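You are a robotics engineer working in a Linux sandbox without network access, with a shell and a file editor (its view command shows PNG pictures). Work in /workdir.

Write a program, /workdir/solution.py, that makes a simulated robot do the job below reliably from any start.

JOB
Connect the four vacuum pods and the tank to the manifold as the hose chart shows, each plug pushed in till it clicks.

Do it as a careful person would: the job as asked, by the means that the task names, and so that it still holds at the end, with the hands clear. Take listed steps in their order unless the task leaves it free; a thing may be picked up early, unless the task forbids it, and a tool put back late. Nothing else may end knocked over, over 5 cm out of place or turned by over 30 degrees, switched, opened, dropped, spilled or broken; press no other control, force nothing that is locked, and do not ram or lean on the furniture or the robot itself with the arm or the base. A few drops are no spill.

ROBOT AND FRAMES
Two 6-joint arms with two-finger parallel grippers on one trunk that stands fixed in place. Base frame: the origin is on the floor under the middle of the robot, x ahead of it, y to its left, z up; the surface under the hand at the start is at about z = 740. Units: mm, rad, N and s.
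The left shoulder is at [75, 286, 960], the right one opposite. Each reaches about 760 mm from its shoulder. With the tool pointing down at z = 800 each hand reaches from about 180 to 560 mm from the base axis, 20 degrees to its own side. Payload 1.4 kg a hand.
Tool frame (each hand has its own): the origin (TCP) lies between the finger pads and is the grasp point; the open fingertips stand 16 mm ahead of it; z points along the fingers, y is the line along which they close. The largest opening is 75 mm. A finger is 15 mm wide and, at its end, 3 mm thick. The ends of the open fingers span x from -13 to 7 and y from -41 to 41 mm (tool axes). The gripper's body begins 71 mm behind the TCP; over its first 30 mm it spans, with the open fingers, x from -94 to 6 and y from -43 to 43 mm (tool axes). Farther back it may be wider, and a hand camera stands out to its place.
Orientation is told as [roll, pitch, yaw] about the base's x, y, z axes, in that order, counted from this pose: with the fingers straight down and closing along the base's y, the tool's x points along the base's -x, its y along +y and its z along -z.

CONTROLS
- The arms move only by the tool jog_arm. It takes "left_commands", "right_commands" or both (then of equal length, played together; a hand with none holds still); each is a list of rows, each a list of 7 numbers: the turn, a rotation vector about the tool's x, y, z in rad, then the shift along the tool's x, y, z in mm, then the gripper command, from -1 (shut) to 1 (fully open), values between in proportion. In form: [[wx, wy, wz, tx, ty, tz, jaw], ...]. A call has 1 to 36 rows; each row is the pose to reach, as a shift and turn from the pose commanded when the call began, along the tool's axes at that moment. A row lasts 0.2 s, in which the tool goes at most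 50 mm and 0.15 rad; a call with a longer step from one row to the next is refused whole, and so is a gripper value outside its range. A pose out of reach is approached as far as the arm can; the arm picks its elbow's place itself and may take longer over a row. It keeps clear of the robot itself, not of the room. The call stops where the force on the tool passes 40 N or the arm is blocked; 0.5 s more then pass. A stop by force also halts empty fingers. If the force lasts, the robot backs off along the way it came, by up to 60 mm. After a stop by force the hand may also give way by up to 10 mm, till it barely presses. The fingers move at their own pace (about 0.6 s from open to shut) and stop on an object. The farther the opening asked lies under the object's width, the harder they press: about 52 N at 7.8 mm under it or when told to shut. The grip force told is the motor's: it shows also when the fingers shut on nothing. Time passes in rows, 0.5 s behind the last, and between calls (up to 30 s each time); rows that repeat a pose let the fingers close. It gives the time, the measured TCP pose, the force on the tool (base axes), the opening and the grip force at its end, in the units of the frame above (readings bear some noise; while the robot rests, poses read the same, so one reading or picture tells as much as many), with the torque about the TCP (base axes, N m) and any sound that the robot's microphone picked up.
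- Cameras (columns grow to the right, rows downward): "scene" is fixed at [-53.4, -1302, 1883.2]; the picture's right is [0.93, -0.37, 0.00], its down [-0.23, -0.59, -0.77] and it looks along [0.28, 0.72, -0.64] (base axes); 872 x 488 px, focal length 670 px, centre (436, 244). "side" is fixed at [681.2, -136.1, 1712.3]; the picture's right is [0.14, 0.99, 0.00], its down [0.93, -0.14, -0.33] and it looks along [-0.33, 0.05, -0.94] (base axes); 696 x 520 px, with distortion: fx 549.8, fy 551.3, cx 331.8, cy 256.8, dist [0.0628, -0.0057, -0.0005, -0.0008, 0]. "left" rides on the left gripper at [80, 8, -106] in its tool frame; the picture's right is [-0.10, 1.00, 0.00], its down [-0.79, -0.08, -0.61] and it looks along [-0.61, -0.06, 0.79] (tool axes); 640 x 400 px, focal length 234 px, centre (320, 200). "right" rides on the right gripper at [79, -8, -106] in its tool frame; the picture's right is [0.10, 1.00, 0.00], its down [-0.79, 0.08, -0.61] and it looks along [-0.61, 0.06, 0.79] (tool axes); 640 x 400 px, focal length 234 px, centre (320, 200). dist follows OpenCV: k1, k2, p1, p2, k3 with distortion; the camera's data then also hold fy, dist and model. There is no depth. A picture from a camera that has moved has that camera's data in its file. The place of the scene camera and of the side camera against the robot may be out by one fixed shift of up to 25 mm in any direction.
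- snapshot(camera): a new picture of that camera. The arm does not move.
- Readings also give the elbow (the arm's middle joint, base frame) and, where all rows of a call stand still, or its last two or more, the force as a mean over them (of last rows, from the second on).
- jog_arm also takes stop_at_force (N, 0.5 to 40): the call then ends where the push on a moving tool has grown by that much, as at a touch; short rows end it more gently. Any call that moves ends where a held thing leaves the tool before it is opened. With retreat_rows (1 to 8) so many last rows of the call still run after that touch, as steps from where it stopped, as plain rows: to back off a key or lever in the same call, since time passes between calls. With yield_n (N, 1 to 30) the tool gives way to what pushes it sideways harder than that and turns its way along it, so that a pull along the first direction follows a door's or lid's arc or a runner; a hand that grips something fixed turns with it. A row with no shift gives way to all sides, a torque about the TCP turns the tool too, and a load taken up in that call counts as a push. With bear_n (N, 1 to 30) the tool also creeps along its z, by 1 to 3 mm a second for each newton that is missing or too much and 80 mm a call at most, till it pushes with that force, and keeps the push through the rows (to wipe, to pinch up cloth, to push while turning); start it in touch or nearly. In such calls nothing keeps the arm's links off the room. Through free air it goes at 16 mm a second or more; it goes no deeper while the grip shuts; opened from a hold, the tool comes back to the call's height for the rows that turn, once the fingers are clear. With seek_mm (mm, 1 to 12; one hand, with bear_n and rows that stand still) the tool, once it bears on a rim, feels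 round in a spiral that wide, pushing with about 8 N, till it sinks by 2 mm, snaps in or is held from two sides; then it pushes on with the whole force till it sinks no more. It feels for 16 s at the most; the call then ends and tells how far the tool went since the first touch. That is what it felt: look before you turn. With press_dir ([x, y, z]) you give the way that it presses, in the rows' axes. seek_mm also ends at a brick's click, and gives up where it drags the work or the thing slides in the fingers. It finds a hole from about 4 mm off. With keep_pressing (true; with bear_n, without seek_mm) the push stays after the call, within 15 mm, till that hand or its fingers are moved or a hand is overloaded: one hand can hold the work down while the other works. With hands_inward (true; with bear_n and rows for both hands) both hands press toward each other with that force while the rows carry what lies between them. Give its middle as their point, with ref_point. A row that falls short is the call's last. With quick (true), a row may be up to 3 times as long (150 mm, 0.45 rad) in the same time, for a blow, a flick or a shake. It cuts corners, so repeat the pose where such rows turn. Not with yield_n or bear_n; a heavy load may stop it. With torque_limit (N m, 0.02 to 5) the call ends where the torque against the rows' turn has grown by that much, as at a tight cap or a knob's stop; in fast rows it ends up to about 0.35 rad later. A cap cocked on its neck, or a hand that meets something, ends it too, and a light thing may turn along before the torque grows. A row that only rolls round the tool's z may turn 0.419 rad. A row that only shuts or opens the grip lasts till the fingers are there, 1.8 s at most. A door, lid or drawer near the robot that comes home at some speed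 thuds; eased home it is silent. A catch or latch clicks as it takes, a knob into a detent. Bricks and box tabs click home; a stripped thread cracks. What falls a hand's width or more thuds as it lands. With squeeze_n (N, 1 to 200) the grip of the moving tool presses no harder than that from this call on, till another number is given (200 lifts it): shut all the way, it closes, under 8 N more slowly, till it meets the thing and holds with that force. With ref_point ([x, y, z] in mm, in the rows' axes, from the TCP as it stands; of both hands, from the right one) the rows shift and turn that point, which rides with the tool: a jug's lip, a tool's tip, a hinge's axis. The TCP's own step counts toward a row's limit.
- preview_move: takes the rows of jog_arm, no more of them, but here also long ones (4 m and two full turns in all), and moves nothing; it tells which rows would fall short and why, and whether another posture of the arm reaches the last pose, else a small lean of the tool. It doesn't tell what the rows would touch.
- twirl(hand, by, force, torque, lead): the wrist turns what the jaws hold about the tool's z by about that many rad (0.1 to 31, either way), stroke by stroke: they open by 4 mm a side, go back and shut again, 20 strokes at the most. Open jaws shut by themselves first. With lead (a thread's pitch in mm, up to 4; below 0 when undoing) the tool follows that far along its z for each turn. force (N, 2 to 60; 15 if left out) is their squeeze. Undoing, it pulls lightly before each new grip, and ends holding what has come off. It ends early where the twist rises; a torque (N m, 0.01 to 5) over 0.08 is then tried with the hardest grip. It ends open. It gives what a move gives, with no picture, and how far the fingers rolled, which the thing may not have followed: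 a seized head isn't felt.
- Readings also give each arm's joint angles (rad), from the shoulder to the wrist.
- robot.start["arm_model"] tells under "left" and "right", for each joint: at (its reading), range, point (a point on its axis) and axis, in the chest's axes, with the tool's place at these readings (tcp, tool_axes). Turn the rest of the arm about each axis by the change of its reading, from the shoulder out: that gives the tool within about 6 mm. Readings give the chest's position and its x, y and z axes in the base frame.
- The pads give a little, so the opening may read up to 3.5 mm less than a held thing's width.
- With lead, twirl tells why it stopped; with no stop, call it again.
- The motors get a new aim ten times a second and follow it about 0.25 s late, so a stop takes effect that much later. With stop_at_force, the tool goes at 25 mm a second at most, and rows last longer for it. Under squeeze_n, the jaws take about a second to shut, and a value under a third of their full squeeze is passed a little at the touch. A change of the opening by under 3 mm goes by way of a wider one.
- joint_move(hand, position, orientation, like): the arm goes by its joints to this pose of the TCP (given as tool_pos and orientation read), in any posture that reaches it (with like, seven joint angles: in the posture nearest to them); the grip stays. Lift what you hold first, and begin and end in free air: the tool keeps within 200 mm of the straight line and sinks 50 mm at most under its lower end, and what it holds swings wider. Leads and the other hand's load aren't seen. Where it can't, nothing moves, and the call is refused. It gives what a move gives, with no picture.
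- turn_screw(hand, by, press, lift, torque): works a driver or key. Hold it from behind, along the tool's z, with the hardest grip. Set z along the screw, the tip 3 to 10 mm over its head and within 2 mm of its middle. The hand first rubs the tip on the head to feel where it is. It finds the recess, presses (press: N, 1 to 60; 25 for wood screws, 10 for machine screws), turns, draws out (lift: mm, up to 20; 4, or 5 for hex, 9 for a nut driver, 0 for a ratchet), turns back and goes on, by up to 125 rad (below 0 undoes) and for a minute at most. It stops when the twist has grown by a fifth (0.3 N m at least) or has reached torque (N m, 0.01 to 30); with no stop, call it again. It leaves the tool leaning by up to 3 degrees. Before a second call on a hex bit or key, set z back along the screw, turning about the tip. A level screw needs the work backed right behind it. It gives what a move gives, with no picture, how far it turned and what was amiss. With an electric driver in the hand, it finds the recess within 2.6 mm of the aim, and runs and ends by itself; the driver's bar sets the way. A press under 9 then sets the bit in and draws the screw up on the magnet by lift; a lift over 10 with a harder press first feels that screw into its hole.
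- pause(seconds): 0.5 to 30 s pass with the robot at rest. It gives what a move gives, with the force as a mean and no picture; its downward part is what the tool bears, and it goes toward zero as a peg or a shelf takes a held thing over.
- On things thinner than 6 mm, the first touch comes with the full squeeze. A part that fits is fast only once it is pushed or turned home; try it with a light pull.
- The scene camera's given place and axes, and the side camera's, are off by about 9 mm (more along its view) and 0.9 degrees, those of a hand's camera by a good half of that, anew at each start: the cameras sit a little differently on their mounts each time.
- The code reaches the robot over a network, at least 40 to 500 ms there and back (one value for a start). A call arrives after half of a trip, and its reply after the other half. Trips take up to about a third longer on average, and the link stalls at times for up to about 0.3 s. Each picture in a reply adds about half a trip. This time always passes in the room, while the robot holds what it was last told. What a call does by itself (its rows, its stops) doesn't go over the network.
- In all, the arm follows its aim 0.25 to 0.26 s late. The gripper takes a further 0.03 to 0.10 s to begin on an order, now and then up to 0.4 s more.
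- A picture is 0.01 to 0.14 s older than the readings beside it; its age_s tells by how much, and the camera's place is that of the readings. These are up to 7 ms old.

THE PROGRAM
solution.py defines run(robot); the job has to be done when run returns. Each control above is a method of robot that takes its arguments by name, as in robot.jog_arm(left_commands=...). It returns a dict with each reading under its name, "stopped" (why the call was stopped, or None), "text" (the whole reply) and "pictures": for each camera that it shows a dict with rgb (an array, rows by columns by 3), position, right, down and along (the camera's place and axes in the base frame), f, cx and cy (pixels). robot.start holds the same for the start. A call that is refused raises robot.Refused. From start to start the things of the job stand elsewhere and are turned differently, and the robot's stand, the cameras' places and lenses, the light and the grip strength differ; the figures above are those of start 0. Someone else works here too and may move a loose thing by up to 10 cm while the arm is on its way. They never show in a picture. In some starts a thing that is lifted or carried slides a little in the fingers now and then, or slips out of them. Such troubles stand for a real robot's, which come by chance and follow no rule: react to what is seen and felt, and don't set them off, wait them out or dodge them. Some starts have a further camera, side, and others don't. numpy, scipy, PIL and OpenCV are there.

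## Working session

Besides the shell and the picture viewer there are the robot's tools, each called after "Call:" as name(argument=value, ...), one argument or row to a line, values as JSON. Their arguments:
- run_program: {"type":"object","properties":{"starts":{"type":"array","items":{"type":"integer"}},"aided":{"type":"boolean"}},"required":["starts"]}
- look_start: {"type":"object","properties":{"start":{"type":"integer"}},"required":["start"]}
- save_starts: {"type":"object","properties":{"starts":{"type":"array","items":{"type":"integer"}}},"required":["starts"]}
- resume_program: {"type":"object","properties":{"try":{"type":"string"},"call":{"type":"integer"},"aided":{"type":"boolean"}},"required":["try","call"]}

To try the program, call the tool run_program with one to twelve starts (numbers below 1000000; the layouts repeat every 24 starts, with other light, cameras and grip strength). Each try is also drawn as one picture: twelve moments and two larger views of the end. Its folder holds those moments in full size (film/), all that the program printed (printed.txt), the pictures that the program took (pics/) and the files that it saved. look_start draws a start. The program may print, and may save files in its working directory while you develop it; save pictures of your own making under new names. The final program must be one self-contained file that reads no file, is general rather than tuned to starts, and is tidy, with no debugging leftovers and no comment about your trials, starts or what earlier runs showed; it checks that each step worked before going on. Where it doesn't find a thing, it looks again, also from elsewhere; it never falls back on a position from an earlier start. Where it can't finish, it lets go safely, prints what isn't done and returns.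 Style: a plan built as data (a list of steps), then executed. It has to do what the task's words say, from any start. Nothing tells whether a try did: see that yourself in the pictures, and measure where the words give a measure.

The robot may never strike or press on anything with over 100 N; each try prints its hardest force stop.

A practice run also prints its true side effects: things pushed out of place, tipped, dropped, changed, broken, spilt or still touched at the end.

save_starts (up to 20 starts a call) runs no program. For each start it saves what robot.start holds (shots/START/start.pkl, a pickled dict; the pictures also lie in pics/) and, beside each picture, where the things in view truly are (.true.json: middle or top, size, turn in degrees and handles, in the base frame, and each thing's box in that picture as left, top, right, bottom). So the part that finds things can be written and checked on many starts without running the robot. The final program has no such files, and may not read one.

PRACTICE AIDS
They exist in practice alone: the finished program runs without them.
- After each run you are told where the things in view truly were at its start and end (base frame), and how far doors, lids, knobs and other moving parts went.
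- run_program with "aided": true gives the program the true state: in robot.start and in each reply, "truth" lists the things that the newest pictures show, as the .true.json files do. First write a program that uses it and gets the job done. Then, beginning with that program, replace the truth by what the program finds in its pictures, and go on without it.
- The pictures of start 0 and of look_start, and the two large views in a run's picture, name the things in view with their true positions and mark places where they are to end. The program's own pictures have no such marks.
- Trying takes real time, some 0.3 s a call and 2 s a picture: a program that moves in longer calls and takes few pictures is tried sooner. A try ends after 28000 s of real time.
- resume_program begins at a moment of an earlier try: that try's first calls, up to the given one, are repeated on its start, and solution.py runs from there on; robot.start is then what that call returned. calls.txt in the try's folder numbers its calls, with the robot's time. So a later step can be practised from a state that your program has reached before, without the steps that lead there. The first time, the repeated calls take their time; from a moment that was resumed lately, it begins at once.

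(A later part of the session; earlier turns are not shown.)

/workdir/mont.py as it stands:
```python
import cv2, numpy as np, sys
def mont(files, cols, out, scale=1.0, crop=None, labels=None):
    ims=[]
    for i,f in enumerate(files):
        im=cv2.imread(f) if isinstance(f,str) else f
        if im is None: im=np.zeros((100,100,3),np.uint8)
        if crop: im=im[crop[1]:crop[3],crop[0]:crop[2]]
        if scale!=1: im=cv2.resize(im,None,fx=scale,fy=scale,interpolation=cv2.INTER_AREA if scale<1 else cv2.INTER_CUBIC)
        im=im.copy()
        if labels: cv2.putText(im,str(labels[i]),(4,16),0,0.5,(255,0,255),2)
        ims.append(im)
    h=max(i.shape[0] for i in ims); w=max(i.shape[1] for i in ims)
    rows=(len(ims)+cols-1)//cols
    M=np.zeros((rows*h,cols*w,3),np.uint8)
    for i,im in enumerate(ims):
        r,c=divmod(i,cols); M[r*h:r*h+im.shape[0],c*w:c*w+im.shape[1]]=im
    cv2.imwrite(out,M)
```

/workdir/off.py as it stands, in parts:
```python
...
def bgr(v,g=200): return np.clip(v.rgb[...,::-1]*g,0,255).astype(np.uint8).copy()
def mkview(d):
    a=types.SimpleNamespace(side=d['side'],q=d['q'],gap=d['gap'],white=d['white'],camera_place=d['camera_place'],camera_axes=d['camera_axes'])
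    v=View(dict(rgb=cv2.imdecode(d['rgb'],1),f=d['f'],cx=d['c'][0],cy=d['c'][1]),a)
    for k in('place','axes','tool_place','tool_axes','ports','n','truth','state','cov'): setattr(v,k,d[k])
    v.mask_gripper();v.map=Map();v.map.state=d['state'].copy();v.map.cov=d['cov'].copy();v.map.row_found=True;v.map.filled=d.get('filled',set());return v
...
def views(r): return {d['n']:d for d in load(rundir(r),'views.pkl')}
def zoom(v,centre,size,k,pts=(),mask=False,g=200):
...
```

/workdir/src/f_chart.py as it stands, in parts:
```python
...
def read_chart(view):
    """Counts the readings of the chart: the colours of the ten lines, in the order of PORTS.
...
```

```bash
cd /workdir; wc -l src/*.py
```

```text
   40 src/a_head.py
  128 src/b_arm.py
  182 src/c_view.py
  187 src/d_map.py
  306 src/e_plug.py
   30 src/f_chart.py
  102 src/g_body.py
  141 src/h_grasp.py
  230 src/i_bench.py
  502 src/j_job.py
 1848 total
```

```bash
cd /workdir; cat src/f_chart.py; sed -n 1,150p src/j_job.py; cat off.py; cat pv.py
```

```text
# ---------------------------------------------------------------- the hose chart


def read_chart(view):
    """Counts the readings of the chart: the colours of the ten lines, in the order of PORTS.

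    A cut just under the drawn fixtures crosses every line once, so all cuts are tried.
    """
    readings = Counter()
    height, width = view.value.shape
    for slope in np.arange(-24, 25, 1.5):
        levelling = cv2.getRotationMatrix2D((width / 2, height / 4), slope, 1)
        rgb = cv2.blur(cv2.warpAffine(view.rgb, levelling, (width, height * 2 // 3)), (1, 2))
        paper = cv2.morphologyEx(rgb, cv2.MORPH_CLOSE, np.ones((1, 9)))
        tint = rgb / np.maximum(paper, 0.05)
        ink = 1 - tint.min(2)
        lines = (ink == cv2.dilate(ink, np.ones((1, 5)))) & (ink > 0.13) & (paper.min(2) > 0.5)
        for row in np.nonzero(lines.sum(1) >= len(PORTS))[0]:
            columns = np.nonzero(lines[row])[0][::-1]
            tints = sum(tint[row, np.clip(columns + k, 0, width - 1)] for k in (-1, 0, 1)) / 3
            hue, saturation, value = cv2.cvtColor(tints[None], cv2.COLOR_RGB2HSV)[0].T
            nearest = np.abs((hue[:, None] - [*HUES.values()] + 180) % 360 - 180).argmin(1)
            colours = np.where(saturation * value < 0.5 * (1 - value), COLOURS.index("black"), nearest)
            for first in range(len(columns) - len(PORTS) + 1):
                found, gaps = colours[first:first + len(PORTS)], -np.diff(columns[first:first + len(PORTS)])
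                inner, outer = found[2:7], np.r_[found[:2], found[7:]]
                bunched = gaps[2:6].max() < np.r_[gaps[:2], gaps[6:]].min()
                if bunched and len(set(inner)) == len(set(outer)) == len(COLOURS):
                    readings[tuple(COLOURS[k] for k in found)] += 1
    return readings
# ---------------------------------------------------------------- the job

# Places to look from, as x, y outward, z and tilt in degrees; both hands go there mirrored.
SURVEY = [(310, 380, 920, 0), (320, 380, 900, 35), (320, 170, 900, 35), (300, 270, 930, 20), (340, 200, 880, 30)]
VANTAGES = [(300, 200, 1000, 0), (370, 370, 960, 0), (270, 360, 980, -10), (390, 150, 950, 0)]
PARKED = (270, 400, 1020, 0)
# The same for the chart, but counted back and outward from the manifold.
CHART_VANTAGES = [(110, 150, 1010, 57), (60, 130, 990, 62), (130, 220, 1030, 55), (40, 170, 1000, 60)]
CARRYING = TABLE + 85
NUDGES = (1.3, 0, 3.5)  # up or down, at each try to put a plug in
# Strokes of a push: force inward and sideways, twist about the pin and rise of the nose in degrees.
PUSHES = [[(6, 0, 0, 0), (12, 0, 0, 0), *wiggle, (8, 0, 0, 0), (0, 0, 0, 0)] for wiggle in (
    [(17, 0, twist, 0) for twist in (4, 7, 0, -7, -7, 0, 7, 7, 0)],
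    [(18, *stroke) for stroke in ((0, 3, 1), (3, 5, 2), (3, 0, 3), (0, -5, 4),
                                  (-3, -5, 5), (-3, 0, 6), (0, 5, 6), (0, 0, 3))])]
MOST_MOVES = 110
LEEWAY = 15.0  # a hose that holds the hand back by more is about to pull some plug out
DEAREST = 45.0  # a move that costs more is made only as a last resort
PATIENCE = 8  # grips of one plug after which it is carried even if another hose seems to be caught with it
# What a hand has taken: the thing as it lay, and for a plug its pose in the tool's frame and the view that shows it.
Hold = namedtuple("Hold", "grasp thing held view")


class Unfinished(Exception):
    """The job can't be taken any further."""


class Hooked(Exception):
    """The hose of the plug in hand has hooked into another one."""


def mirrored(arm, x, y, z, tilt):
    return pose_at([x, y * SIDES[arm.side], z], tilt=np.radians(tilt))


def holds_plug(arm):
    return 11.5 < arm.gap < 16.5


class Job:
    def __init__(self, robot):
        self.body = Body(robot)
        self.map, self.arms = self.body.map, self.body.arms
        self.start = robot.start
        self.grasps, self.colours = {}, {}  # for each port
        self.bench = None  # as it was last seen
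        self.tries = Counter()  # moves made for each step, and checks of each port
        self.snags = Counter()  # for each step, the grips that caught another hose
        self.hooks = Counter()  # for each step, the times that its hose held the hand back
        self.failures = []  # things as they lay when they could not be taken
        self.clicks = {}  # for each port, how the arm stood and held the plug when it clicked
        self.proved = set()  # ports whose plugs were home after the last hose was moved

    def spread(self, *where):
        """Takes both hands, wide open, to mirrored places."""
        for arm in self.arms:
            arm.opening = WIDE_OPEN
        self.body.travel({arm: [mirrored(arm, *where)] for arm in self.arms})
        for arm in self.arms:
            if np.abs(arm.aim - arm.q).max() > 0.045: log("resync", arm.side, 1000 * (arm.aim - arm.q))  #D
            if np.abs(arm.aim - arm.q).max() > SAG:
                arm.aim = arm.q

    # ------------------------------------------------------------ making the plan

    def survey(self):
        """Finds each camera's place against its fingers and the row of ports."""
        views = {arm: [View(self.start["pictures"][arm.side], arm)] for arm in self.arms}
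        unsure, waiting, sightings = set(self.arms), [], Counter()
        for count, where in enumerate(SURVEY, 1):
            self.spread(*where)
            for arm in self.arms:
                views[arm].append(self.body.snapshot(arm))
                waiting.insert(0, views[arm][-1])
            if count < 3:
                continue
            unsure = {arm for arm in unsure if not self.map.see_fingertips(views[arm])}
            while waiting and not unsure:
                view = waiting.pop(0)
                sightings[view.arm] += len(self.map.see(view, self.map.open_ports))
                keep_view(view, self.body)  #D
            log("survey", self.map.state[36:], list(sightings.values()))  #D
            if all(sightings[arm] >= 8 for arm in self.arms):
                return
        raise Unfinished("the ports were not found")

    def read_chart(self):
        """The colour of hose for each port."""
        readings = Counter()
        x, y, _ = self.map.port("C")
        for back, aside, z, tilt in CHART_VANTAGES:
            asides = {arm: max(aside + SIDES[arm.side] * y, 110) for arm in self.arms}
            self.body.travel({arm: [mirrored(arm, max(x - back, 350), asides[arm], z, tilt)] for arm in self.arms})
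            for arm in self.arms:
                readings += read_chart(self.body.look(arm))
            log("chart", [(''.join(c[0] if c != 'black' else 'k' for c in r), n) for r, n in readings.most_common(3)])  #D
            for reading, count in readings.most_common(1):
                if count >= 5 and count >= 0.7 * sum(readings.values()):
                    return dict(zip(PORTS, reading))
        raise Unfinished("the hose chart could not be read")

    def inspect(self, colours):
        """Looks over the bench from one vantage after another, telling each time all that was seen so far."""
        bench = self.bench = Bench(self.map, self.grasps, self.arms, self.failures)
        for where in VANTAGES:
            self.spread(*where)
            for arm in self.arms:
                bench.add(self.body.look(arm), colours)
            log("seen", "; ".join(f"{c} " + " ".join("(%.0f %.0f %.0f %.2f)" % (*p.place[:2], np.degrees(p.yaw), p.fit) for p in (bench.end(c, 1), bench.end(c, -1)) if p) for c in colours), unseated(self.map))  #D
            yield bench

    def make_plan(self):
        """The ten connections. The hose nearest to the row comes first, before others are laid over it."""
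        self.survey()
        self.grasps = {port: plugging_grasps(self.arms, self.map, port) for port in PORTS}
        colours = self.colours = self.read_chart()
        for bench in self.inspect(COLOURS):
            if all(bench.end(colour, side) for colour in COLOURS for side in (-1, 1)):
                break
        steps = [Step(colours[port], port, other) for port, other in permutations(PORTS, 2)
                 if colours[port] == colours[other]]
        return sorted(steps, key=lambda step: (bench.distance(step.colour), step.colour, step.port in MANIFOLD))

    # ------------------------------------------------------------ choosing what comes next

    def delays(self, steps, colours):
        """What it costs to make each step now: the later it stands in the plan and the oftener it failed, the more."""
        ranks = {step: 9 * colours.index(step.colour) + 6 * (step.other_port not in self.map.filled) for step in steps}
        for step, other in permutations(steps, 2):
            if self.bench.traps(step, other):
                ranks[other], ranks[step] = min(ranks[other], ranks[step]), ranks[step] + 24
        return {step: ranks[step] + 2 * self.tries[step] for step in steps}

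    def choose(self, steps):
        """The move that promises best; the plan's order is left where its next step keeps failing or can't be made."""
        colours = list(dict.fromkeys(step.colour for step in steps))
        for count, bench in enumerate(self.inspect(colours), 1):
            delays = self.delays(steps, colours)
            first = min(steps, key=delays.get)
            plugs = [bench.ends(step)[0] for step in steps if step == first or step.other_port in self.map.filled]
            needed = 3 if not all(plugs) else 1 if bench.ends(first)[0].fit > 0.68 else 2
            move = count >= needed and bench.next_move(delays, DEAREST)
            if move:
                return move
        log("STOPPED last resort")  #D
        self.bench.plugs += self.bench.doubtful
        move = self.bench.next_move(delays, np.inf)
        if not move:
            raise Unfinished("no plug that is left could be found and reached")
        return move
"""offline helpers"""
import glob,sys,time,json,types
from rec import load,unpack
from mont import mont
from dbg import show
log=lambda *a:None
keep_view=log;true=unseated=lambda p:''
exec(''.join(open(f).read()+'\n' for f in sorted(glob.glob('/workdir/src/*.py'))))
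np.set_printoptions(suppress=True,linewidth=200,precision=2)
def bgr(v,g=200): return np.clip(v.rgb[...,::-1]*g,0,255).astype(np.uint8).copy()
def mkview(d):
    a=types.SimpleNamespace(side=d['side'],q=d['q'],gap=d['gap'],white=d['white'],camera_place=d['camera_place'],camera_axes=d['camera_axes'])
    v=View(dict(rgb=cv2.imdecode(d['rgb'],1),f=d['f'],cx=d['c'][0],cy=d['c'][1]),a)
    for k in('place','axes','tool_place','tool_axes','ports','n','truth','state','cov'): setattr(v,k,d[k])
    v.mask_gripper();v.map=Map();v.map.state=d['state'].copy();v.map.cov=d['cov'].copy();v.map.row_found=True;v.map.filled=d.get('filled',set());return v
def rundir(r): return glob.glob(f'/workdir/runs/*{r}')[0] if not r.startswith('/') else r
def views(r): return {d['n']:d for d in load(rundir(r),'views.pkl')}
def zoom(v,centre,size,k,pts=(),mask=False,g=200):
    c=np.round(centre).astype(int);x0,y0=c[0]-size[0]//2,c[1]-size[1]//2
    M=np.array([[k,0,-k*x0+(k-1)/2],[0,k,-k*y0+(k-1)/2]],float);im=cv2.warpAffine(bgr(v,g),M,(int(size[0]*k),int(size[1]*k)),flags=cv2.INTER_CUBIC)
    if mask:
        m=cv2.warpAffine(v.blind,M,im.shape[1::-1],flags=cv2.INTER_NEAREST).astype(np.uint8);im[cv2.morphologyEx(m,cv2.MORPH_GRADIENT,np.ones((2,2)))>0]=(255,255,0)
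    for P,col in pts:
        for p in np.reshape(P,(-1,2)):
            if np.isfinite(p).all(): cv2.circle(im,tuple((M@np.r_[p,1]).round().astype(int)),1,col,-1)
    return im
"""pv.py 023/1:208,210 ... whole views, upright"""
from off import *
ims=[];lab=[];k=1
for a in sys.argv[1:]:
    r,ns=a.split(':');V=views(r.replace('/','_start'))
    for n in ns.split(','):
        n=min(m for m in V if m>=int(n));v=mkview(V[n]);ims.append(cv2.resize(bgr(v)[::-1,::-1][90:].copy(),None,fx=.8,fy=.8,interpolation=cv2.INTER_AREA));lab.append(f'{r[4:]}:{n}{v.arm.side[0]}')
mont(ims,3,'v/a.png',labels=lab)
```

```bash
cd /workdir; cat src/a_head.py src/c_view.py src/d_map.py
```

```text
"""Connects the vacuum pods and the tank to the manifold as the hose chart shows.

Units are mm, rad and N, in the robot's base frame unless a name says otherwise.
"""
from collections import Counter, namedtuple
from itertools import permutations, product

import cv2
import numpy as np
from scipy.spatial.transform import Rotation

SIDES = {"right": -1, "left": 1}
UP = np.array([0.0, 0.0, 1.0])
TABLE = 740.0


def unit(v):
    return v / np.linalg.norm(v, axis=-1, keepdims=True)


def turn(vector):
    return cv2.Rodrigues(np.asarray(vector, float))[0]


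def turn_of(matrix):
    return cv2.Rodrigues(np.ascontiguousarray(matrix))[0].ravel()


def euler(roll, pitch, yaw):
    return turn([0, 0, yaw]) @ turn([0, pitch, 0]) @ turn([roll, 0, 0])


def wrap(angle):
    return (angle + np.pi) % (2 * np.pi) - np.pi


def heading(yaw):
    return np.array([np.cos(yaw), np.sin(yaw), 0.0])


# ---------------------------------------------------------------- pictures

HUES = {"red": 2, "yellow": 52, "green": 133, "blue": 219}
FAINT = {"red": 0.26, "yellow": 0.3, "green": 0.15, "blue": 0.26, "black": 0.2}  # the least ink of a hose
COLOURS = [*HUES, "black"]
FINGERTIP = np.array([6.5, 1.55, 15.5])  # rear corner of a fingertip, y counted from its pad
FINGER = np.array([(x, y, z) for xs, ys, z in (((-5, 6.5), (1.2, 3.5), 15.5), ((-33, 6.5), (1.2, 12), -20),
                                               ((-66, 6.5), (1.2, 24), -45), ((-90, 6.5), (1.2, 30), -68))
                   for x in xs for y in ys], float)
PALM_HALF_WIDTH = 44
PALM = np.array([(x, y * half, z) for x in (-94, 7) for y in (-1, 1)
                 for half, z in ((PALM_HALF_WIDTH, -68), (62, -105), (62, -125))], float)


def sample(image, pixels):
    """Image values at sub-pixel places; NaN outside the picture."""
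    grid = pixels.reshape(-1, pixels.shape[-2], 2).astype(np.float32)
    values = cv2.remap(np.ascontiguousarray(image), grid, None, cv2.INTER_LINEAR,
                       borderMode=cv2.BORDER_CONSTANT, borderValue=[np.nan] * 4)
    return values.reshape(pixels.shape[:-1] + image.shape[2:])


def bench_white(rgb):
    """The colour of the bare bench in a picture that looks down on it."""
    pixels = rgb[:160:3, ::3].reshape(-1, 3).astype(np.float32)
    return np.median(pixels[pixels.min(1) >= np.median(pixels.min(1))], axis=0)


class View:
    """A hand camera's picture, scaled so that the bench is white, and where it was taken."""

    def __init__(self, picture, arm):
        self.arm, self.q, self.gap = arm, arm.q, arm.gap
        self.rgb = picture["rgb"].astype(np.float32) / arm.white
        self.hue, self.saturation, self.value = cv2.split(cv2.cvtColor(self.rgb, cv2.COLOR_RGB2HSV))
        self.chroma = self.saturation * self.value
        self.focus = picture["f"]
        self.centre = np.array([picture["cx"], picture["cy"]]) - 0.5
        self.place = self.axes = self.tool_place = self.tool_axes = self.blind = None
        self.inks, self.shares, self.stacks, self.ports = {}, {}, {}, []

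    @property
    def eye(self):
        """The camera's place in the tool's frame."""
        return (self.place - self.tool_place) @ self.tool_axes

    def project(self, points):
        local = (points - self.place) @ self.axes
        return local[..., :2] / np.maximum(local[..., 2:], 1) * self.focus + self.centre

    def rays(self, pixels):
        flat = (pixels - self.centre) / self.focus
        return np.concatenate([flat, np.ones_like(flat[..., :1])], -1) @ self.axes.T

    def on_plane(self, pixels, point, normal):
        """Where the pixels' rays meet a plane; NaN where they don't."""
        rays = self.rays(pixels)
        reach = ((point - self.place) @ normal) / (rays @ normal + 1e-12)
        return self.place + rays * np.where(reach > 0, reach, np.nan)[..., None]

    def at(self, image, points):
        """Image values where the points show; NaN behind the gripper."""
        pixels = self.project(points)
        values = sample(image, pixels)
        values[~(sample(self.blind, pixels) < 0.5)] = np.nan
        return values

    def in_hand(self, image, points):
        """Image values at points given in the tool's frame."""
        return sample(image, self.project(self.tool_place + points @ self.tool_axes.T))

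    def fingertips(self):
        return self.tool_place + ((FINGERTIP + [0, self.gap / 2, 0]) * [[1, -1, 1], [1, 1, 1]]) @ self.tool_axes.T

    def mask_gripper(self):
        """Marks the pixels that the hand itself covers."""
        self.blind = np.zeros(self.value.shape, np.float32)
        fingers = [(FINGER + [0, self.gap / 2, 0]) * [1, side, 1] for side in (-1, 1)]
        for part in [f[k:k + 8] for f in fingers for k in (0, 4, 8)] + [PALM]:
            pixels = self.project(self.tool_place + part @ self.tool_axes.T)
            cv2.fillConvexPoly(self.blind, cv2.convexHull(pixels.round().astype(np.int32)), 1)
        self.blind = cv2.dilate(self.blind, np.ones((3, 3)))
        self.blind[[0, -1]] = self.blind[:, [0, -1]] = 1

    def ink(self, colour):
        """How strongly each pixel has this hose colour: 0 on the bench, about 0.4 on a plug."""
        if colour not in self.inks:
            if colour == "black":
                wide = cv2.copyMakeBorder(cv2.blur(self.value, (5, 5)), *[30] * 4, cv2.BORDER_REPLICATE)
                ground = cv2.morphologyEx(wide, cv2.MORPH_CLOSE, np.ones((55, 55)))[30:-30, 30:-30]
                shade = self.value / np.clip(ground, 0.1, 1.1)
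                grey = np.clip(3 - self.chroma / 0.04, 0, 1)
                self.inks[colour] = np.clip(0.8 - shade, 0, 0.45) * grey * (ground > 0.4)
            else:
                self.inks[colour] = self.chroma * (np.abs((self.hue - HUES[colour] + 180) % 360 - 180) < 19)
        return self.inks[colour]

    def share(self, colour):
        """How much of each pixel a thing of this hose colour fills, from 0 to 1."""
        if colour not in self.shares:
            ink = self.ink(colour)
            if colour == "black":
                self.shares[colour] = np.clip(2.4 * ink + 0.12, 0, 1) * (ink > 0)
            else:
                full = cv2.dilate(ink, np.ones((5, 5)))
                self.shares[colour] = np.clip(ink / np.maximum(full, 0.01), 0, 1) * (full > FAINT[colour])
        return self.shares[colour]

    def layers(self, colour):
        """The ink of a colour, and how much of each pixel the other hoses fill."""
        if colour not in self.stacks:
            others = [np.clip(2 * self.ink(other) / FAINT[other] - 1.4, 0, 1) for other in COLOURS if other != colour]
            self.stacks[colour] = np.dstack([self.ink(colour), np.max(others, axis=0)])
        return self.stacks[colour]


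def find_fingertips(views):
    """Pixels of the open fingers' tips, from pictures in which only the background differs."""
    view, value = views[-1], np.max([np.minimum(view.value, 0.9) for view in views], axis=0)
    solid = cv2.morphologyEx((value < 0.5).astype(np.uint8), cv2.MORPH_OPEN, np.ones((9, 9)))
    found = []
    for u, v in view.project(view.fingertips()).astype(int):
        rows, columns = np.nonzero(solid[v - 25:v + 50, u - 35:u + 35])
        if not len(rows):
            return None
        u, v = int(columns[rows == rows.min()].mean()) + u - 35, rows.min() + v - 25
        patch = value[v - 22:v + 1, u - 14:u + 15]
        ground, finger = 0.85 * np.percentile(patch, 70), 1.2 * np.percentile(patch, 2)
        cover = np.clip((ground - patch) / max(ground - finger, 0.1), 0, 1)
        width = cover.sum(1)
        above = np.nonzero(width < 2)[0]
        if not len(above) or above[-1] > 19:
            return None
        k = above[-1]
        across = cover[k + 1:k + 3].sum(0)
        found.append([u - 14 + across @ np.arange(29) / across.sum(),
                      v - 22 + k + (2 - width[k]) / (width[k + 1] - width[k])])
    return np.array(found)


def find_holes(view, face, normal, scales):
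    """Pixels of the dark holes in brass nuts on the plane of the fixtures' faces."""
    red = cv2.GaussianBlur(view.rgb[..., 0], (0, 0), 1.2)
    rows, columns = np.nonzero((red == cv2.erode(red, np.ones((5, 5)))) & (red < 0.65) & (view.blind == 0))
    points = view.on_plane(np.c_[columns, rows].astype(float), face, normal)
    points = points[(np.abs(points[:, 2] - face[2]) < 90) & (np.linalg.norm(points - view.place, axis=1) < 620)]
    if not len(points):
        return np.zeros((0, 2))
    across = np.cross(UP, normal)
    angles = np.arange(12) * np.pi / 6
    circle = np.outer(np.cos(angles), across) + np.outer(np.sin(angles), UP)
    disc = np.vstack([radius * circle for radius in np.arange(0.5, 5.6, 0.5)])
    area = np.linalg.norm(disc, axis=1)

    def around(image, middles, radius):
        """Values on a ring; those across it stand in for any that a finger hides."""
        values = view.at(image, middles[:, None] + radius * circle)
        return np.nan_to_num(np.where(np.isnan(values), np.roll(values, 6, axis=1), values))

    holes = []
    for scale in scales:
        near = points[around(red, points, 7 * scale).min(1) > sample(red, view.project(points)[None])[0]]
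        for _ in range(5):
            if len(near):
                level = view.at(red, near[:, None] + scale * disc)
                weight = np.clip(np.percentile(level, 55, axis=1)[:, None] - level, 0, None) * area + 1e-9
                near = (near + scale * (weight @ disc) / weight.sum(1)[:, None])[np.isfinite(weight).all(1)]
        if not len(near):
            continue
        ring, core = around(view.rgb, near, 7 * scale), around(view.rgb[..., 0], near, 1.2 * scale).mean(1)
        brass = (ring[..., 0] - ring[..., 2]) / np.maximum(ring[..., 0], 0.2)
        golden = np.abs(np.median(ring[..., 1] / np.maximum(ring[..., 0], 0.01), axis=1) - 0.82) < 0.13
        darkness = 1 - core / np.maximum(np.percentile(ring[..., 0], 15, axis=1), 0.1)
        score = np.minimum(np.percentile(brass, 15, axis=1), darkness)
        holes += [(s, p) for s, p in zip(score[golden], view.project(near[golden])) if s > 0.2]
    kept = []
    for _, pixel in sorted(holes, key=lambda hole: -hole[0]):
        if all(np.linalg.norm(pixel - other) > 6 for other in kept):
            kept.append(pixel)
    return np.array(kept).reshape(-1, 2)


# ---------------------------------------------------------------- the fixtures and the arms' errors

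# The ports from the robot's left to its right, as they stand and as the chart draws them,
# with their places along the row.
PORTS = {"POD 1": 320, "POD 2": 215, "A": 90, "B": 45, "C": 0, "D": -45, "IN": -90,
         "POD 3": -195, "POD 4": -295, "TANK": -395}
MANIFOLD = ("A", "B", "C", "D", "IN")
PORT_HEIGHT = TABLE + 31


class Map:
    """Kalman filter over each arm's errors and the place of the row of ports.

    An arm has 18 states: fixed joint offsets, joint offsets that wander with the posture,
    and the shift and turn of the camera on its mount. The row has three: x, y and yaw.
    """

    BASE = {"right": 0, "left": 18}
    WANDER = 0.004

    def __init__(self):
        arm = [0.03] * 6 + [self.WANDER] * 6 + [3.5, 3.5, 7] + [0.01] * 3
        self.state = np.r_[np.zeros(36), 500, 0, 0]
        self.cov = np.diag(np.square(arm + arm + [80, 200, 0.03]))
        self.last_posture = {}
        self.row_found = False
        self.filled = set()

    @property
    def open_ports(self):
        return [name for name in PORTS if name not in self.filled]

    @property
    def yaw(self):
        return self.state[38]

    @property
    def inward(self):
        return heading(self.yaw)

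    def depth(self, point):
        """How far a point lies beyond the line of the ports."""
        return (point - self.port("C")) @ self.inward

    def port(self, name):
        return self.ports([name])[0]

    def ports(self, names, state=None):
        x, y, yaw = (self.state if state is None else state)[36:]
        return [x, y, PORT_HEIGHT] + np.outer([PORTS[name] for name in names], heading(yaw + np.pi / 2))

    def offsets(self, side):
        base = self.BASE[side]
        return self.state[base:base + 6] + self.state[base + 6:base + 12]

    def moved(self, side, q):
        """Lets the wandering offsets fade by how far the arm went since its last picture."""
        way = np.linalg.norm(q - self.last_posture.get(side, q))
        self.last_posture[side] = q
        keep, part = 0.93 * np.exp(-way / 1.5), np.arange(6) + self.BASE[side] + 6
        self.state[part] *= keep
        self.cov[part] *= keep
        self.cov[:, part] *= keep
        self.cov[part, part] += (1 - keep ** 2) * self.WANDER ** 2

    def place(self, view, state):
        """Sets the view's pose; returns how the camera's shift and turn depend on the state."""
        arm, base = view.arm, self.BASE[view.arm.side]
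        errors = state[base:base + 18]
        view.tool_place, view.tool_axes, jacobian = arm.chain.solve(view.q + errors[:6] + errors[6:12])
        lever = view.tool_axes @ (arm.camera_place + arm.camera_axes @ errors[12:15])
        view.place, view.axes = view.tool_place + lever, view.tool_axes @ turn(errors[15:]) @ arm.camera_axes
        jacobian[:3] += np.cross(jacobian[3:].T, lever).T
        slope = np.zeros((6, len(state)))
        slope[:, base:base + 12] = np.hstack([jacobian, jacobian])
        slope[:3, base + 12:base + 15] = view.tool_axes @ arm.camera_axes
        slope[3:, base + 15:base + 18] = view.tool_axes
        return slope

    @staticmethod
    def pixel_slopes(view, camera_slope, points):
        """How the points' pixels depend on the state through the camera, and on the points."""
        local = (points - view.place) @ view.axes
        by_point = np.array([view.focus / max(z, 1) * np.array([[1, 0, -x / z], [0, 1, -y / z]]) @ view.axes.T
                             for x, y, z in local])
        by_state = [a @ (np.cross(p - view.place, camera_slope[3:].T).T - camera_slope[:3])
                    for a, p in zip(by_point, points)]
        return np.array(by_state), by_point

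    def predict_ports(self, view, state, names):
        camera_slope = self.place(view, state)
        points = self.ports(names, state)
        slopes, by_point = self.pixel_slopes(view, camera_slope, points)
        slopes[:, :, 36:38] = by_point[:, :, :2]
        slopes[:, :, 38] = np.einsum("kij,kj->ki", by_point, np.cross(UP, points - [*state[36:38], 0]))
        return view.project(points), slopes

    def predict_tips(self, view, state):
        camera_slope = self.place(view, state)
        base = self.BASE[view.arm.side]
        camera_slope[:, base:base + 12] = 0
        return view.project(view.fingertips()), self.pixel_slopes(view, camera_slope, view.fingertips())[0]

    def update(self, predict, pixels, noise, state):
        """Takes in measured pixels, iterating from a first guess of the state."""
        for _ in range(5):
            expected, slopes = predict(state)
            slopes = slopes.reshape(-1, len(state))
            spread = slopes @ self.cov @ slopes.T + np.diag(np.repeat(noise, 2) ** 2)
            gain = np.linalg.solve(spread, slopes @ self.cov).T
            state = self.state + gain @ ((pixels - expected).ravel() + slopes @ (state - self.state))
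        cov = self.cov - gain @ spread @ gain.T
        self.state, self.cov = state, (cov + cov.T) / 2

    def see_fingertips(self, views):
        """Finds how the camera sits against the fingers."""
        self.place(views[-1], self.state)
        tips = find_fingertips(views)
        if tips is not None:
            self.update(lambda state: self.predict_tips(views[-1], state), tips, [0.35, 0.35], self.state)
        return tips is not None

    def match(self, view, state, names, holes, first):
        """Grows one pairing of a port and a hole into the likeliest set of pairings."""
        expected, slopes = self.predict_ports(view, state, names)
        expected = expected + slopes @ (self.state - state)
        slopes = slopes.reshape(-1, len(state))
        cov = slopes @ self.cov @ slopes.T + np.eye(len(slopes)) * (0.8 if self.row_found else 2.0) ** 2
        pairs, total, count = [], 0.0, len(names)
        while True:
            blocks = cov.reshape(count, 2, count, 2)[range(count), :, range(count)] + 1e-6 * np.eye(2)
            miss = holes - expected[:, None]
            misfit = np.einsum("khi,kij,khj->kh", miss, np.linalg.inv(blocks), miss)
            gain = 8 - 0.5 * np.log(np.abs(np.linalg.det(blocks)))[:, None] - 0.5 * misfit
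            gain[misfit > 16] = -np.inf
            for port, hole in pairs:
                gain[port], gain[:, hole] = -np.inf, -np.inf
            port, hole = np.unravel_index(gain.argmax(), gain.shape) if pairs else first
            if gain[port, hole] == -np.inf:
                return total, pairs
            pairs.append((port, hole))
            total += gain[port, hole]
            link = cov[:, 2 * port:2 * port + 2] @ np.linalg.inv(blocks[port])
            expected = expected + (link @ miss[port, hole]).reshape(-1, 2)
            cov = cov - link @ cov[2 * port:2 * port + 2]

    def see(self, view, names):
        """Places a new view, with the help of those named open ports that show; returns their names."""
        self.moved(view.arm.side, view.q)
        self.place(view, self.state)
        view.mask_gripper()
        seen = self.see_ports(view, names) if names else []
        self.place(view, self.state)
        return seen

    def see_ports(self, view, names):
        face, inward = self.port("C"), self.inward
        holes = find_holes(view, face, inward, (1.0,) if self.row_found else (0.8, 1.0, 1.25))
        if not len(holes):
            return []
        points = view.on_plane(holes, face, UP)
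        expected = view.project(self.ports(names))
        guesses = []
        for port, hole in np.ndindex(len(names), len(holes)):
            state = self.state.copy()
            if self.row_found and np.linalg.norm(expected[port] - holes[hole]) > 70:
                continue
            if not self.row_found:
                if not 300 < points[hole, 0] < 750:
                    continue
                state[36:38] += (points[hole] - self.port(names[port]))[:2]
            guesses.append((*self.match(view, state, names, holes, (port, hole)), state))
        guesses.sort(key=lambda guess: -guess[0])
        if not guesses or len(guesses[0][1]) < (1 if self.row_found else 6):
            return []
        score, pairs, state = guesses[0]
        rivals = [other for other, other_pairs, _ in guesses if other_pairs and not set(other_pairs) & set(pairs)]
        if score < max(rivals, default=-1.0) + 3:
            return []
        seen = [names[port] for port, _ in pairs]
        ranges = np.linalg.norm(self.ports(seen, state) - view.place, axis=1)
        self.update(lambda guess: self.predict_ports(view, guess, seen), holes[[hole for _, hole in pairs]],
                    0.25 + 0.3 * view.focus / ranges, state)
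        self.row_found = True
        return seen
```

```bash
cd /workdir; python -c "
from off import *
V=views('040_start523');print([(n,d['side']) for n,d in V.items()])
ims=[];lab=[]
for n in sorted(V):
    if n>=10:
        v=mkview(V[n]);ims.append(bgr(v));lab.append(str(n));print(n,read_chart(v))
mont(ims,3,'v/a.png',labels=lab)
"
```

```text
[(9, 'right'), (11, 'right'), (12, 'left'), (14, 'right'), (15, 'left'), (17, 'right'), (18, 'left'), (20, 'right'), (21, 'left'), (23, 'right'), (24, 'left')]
11 Counter({('blue', 'yellow', 'green', 'red', 'blue', 'yellow', 'black', 'red', 'green', 'black'): 1})
12 Counter()
14 Counter({('yellow', 'blue', 'red', 'yellow', 'green', 'blue', 'black', 'red', 'green', 'black'): 2, ('blue', 'yellow', 'green', 'yellow', 'blue', 'red', 'black', 'red', 'green', 'black'): 1, ('blue', 'yellow', 'green', 'red', 'blue', 'yellow', 'black', 'red', 'green', 'black'): 1})
15 Counter()
17 Counter()
18 Counter()
20 Counter({('yellow', 'blue', 'red', 'yellow', 'green', 'blue', 'black', 'red', 'green', 'black'): 2, ('blue', 'yellow', 'green', 'yellow', 'blue', 'red', 'black', 'red', 'green', 'black'): 1})
21 Counter()
23 Counter()
24 Counter()
```

View /workdir/v/a.png

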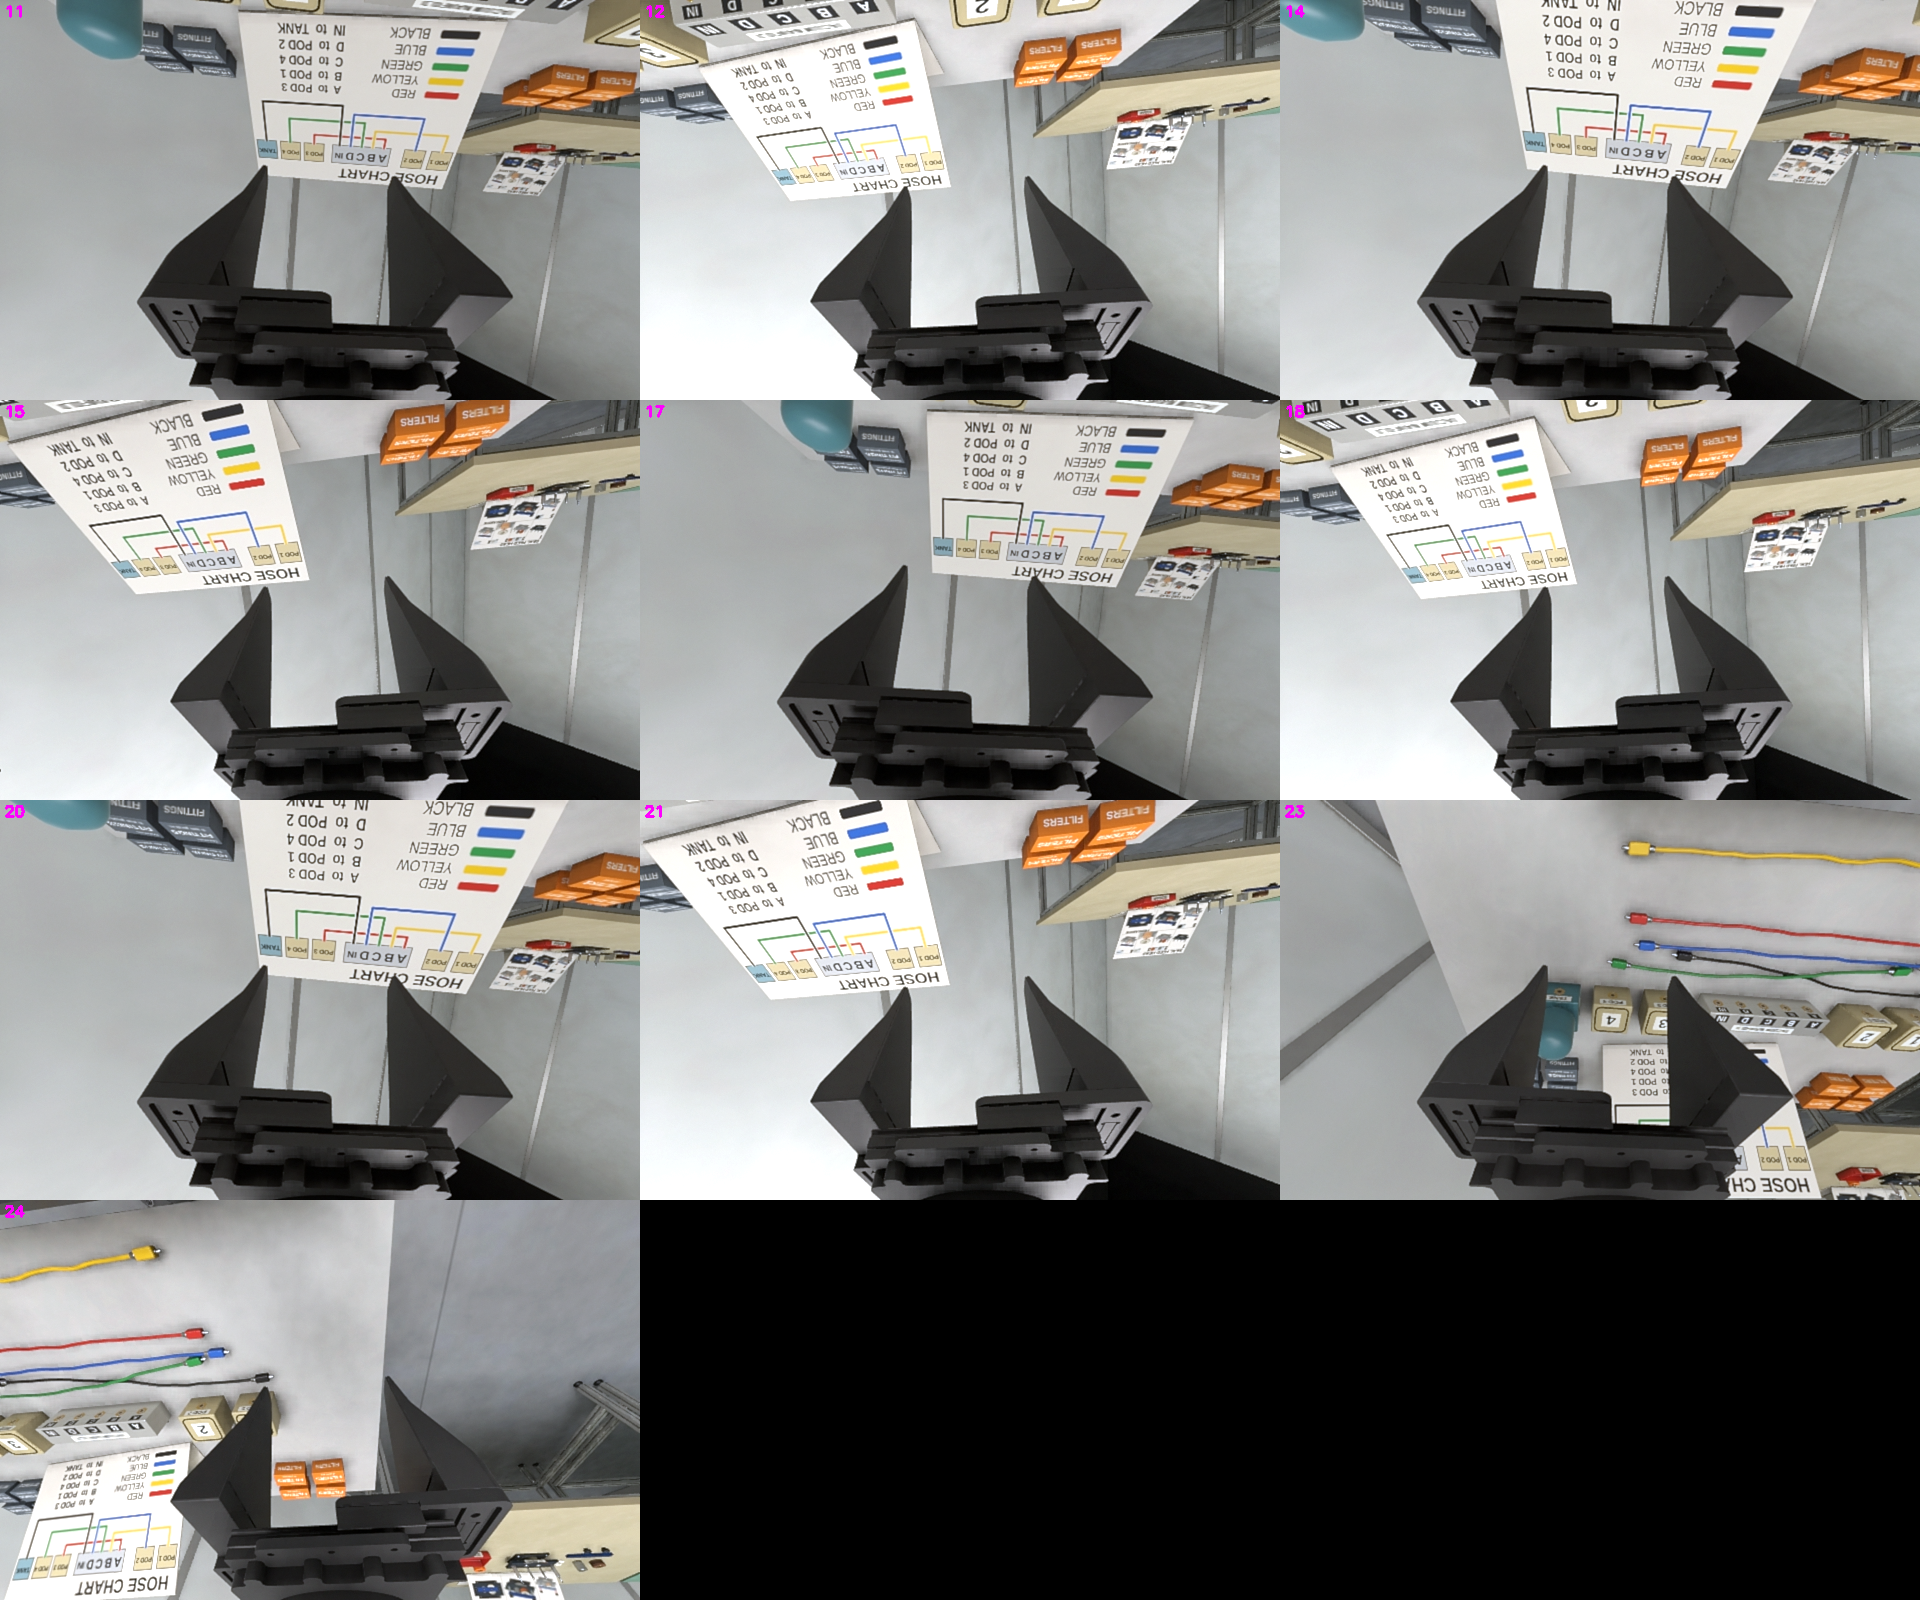

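```bash
cd /workdir; python -c "
from off import *
V=views('040_start523')
v=mkview(V[20]);w=mkview(V[21])
cv2.imwrite('v/a.png',np.vstack([zoom(v,(370,130),(260,90),6),zoom(w,(190,140),(260,90),6)]))
print(v.arm.white)
np.set_printoptions(linewidth=250)
print((v.rgb[140,345:415].T*100).astype(int))
"; ls runs/*/views.pkl | wc -l; du -sh runs
```

```text
[198.00 180.00 157.00]
[[116 116 116 117 117 119 116  85  41  56 102 119 118 117 116 117 116 116 117 113  82  46  61 103 116 116 115 116 115 116 116 116 113  86  53  59  98 116 116 115 116 116 116 115 116 118 118 113 113 117 119 117 116 117 117 117 117 118 123 128 103
   81 102 126 121 117 116 116 116 117]
 [116 116 116 116 117 118 116  84  36  52 101 118 117 116 115 116 116 115 117 116  89  56  70 108 117 116 114 115 114 115 115 116 118 101  72  78 110 119 116 114 115 115 115 115 115 115 111 100 100 109 116 116 116 116 116 116 116 116 118 111  67
   36  69 112 116 115 115 115 115 115]
 [114 114 114 115 116 117 117  83  31  48 101 118 115 114 114 114 113 112 117 124 107  80  92 122 121 115 112 113 112 112 112 114 113  87  50  57 100 115 114 112 112 113 112 112 112 105  85  59  58  82 105 112 114 114 114 114 114 114 117 111  64
   30  65 111 115 114 113 113 113 113]]
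84
2.7G	runs
```

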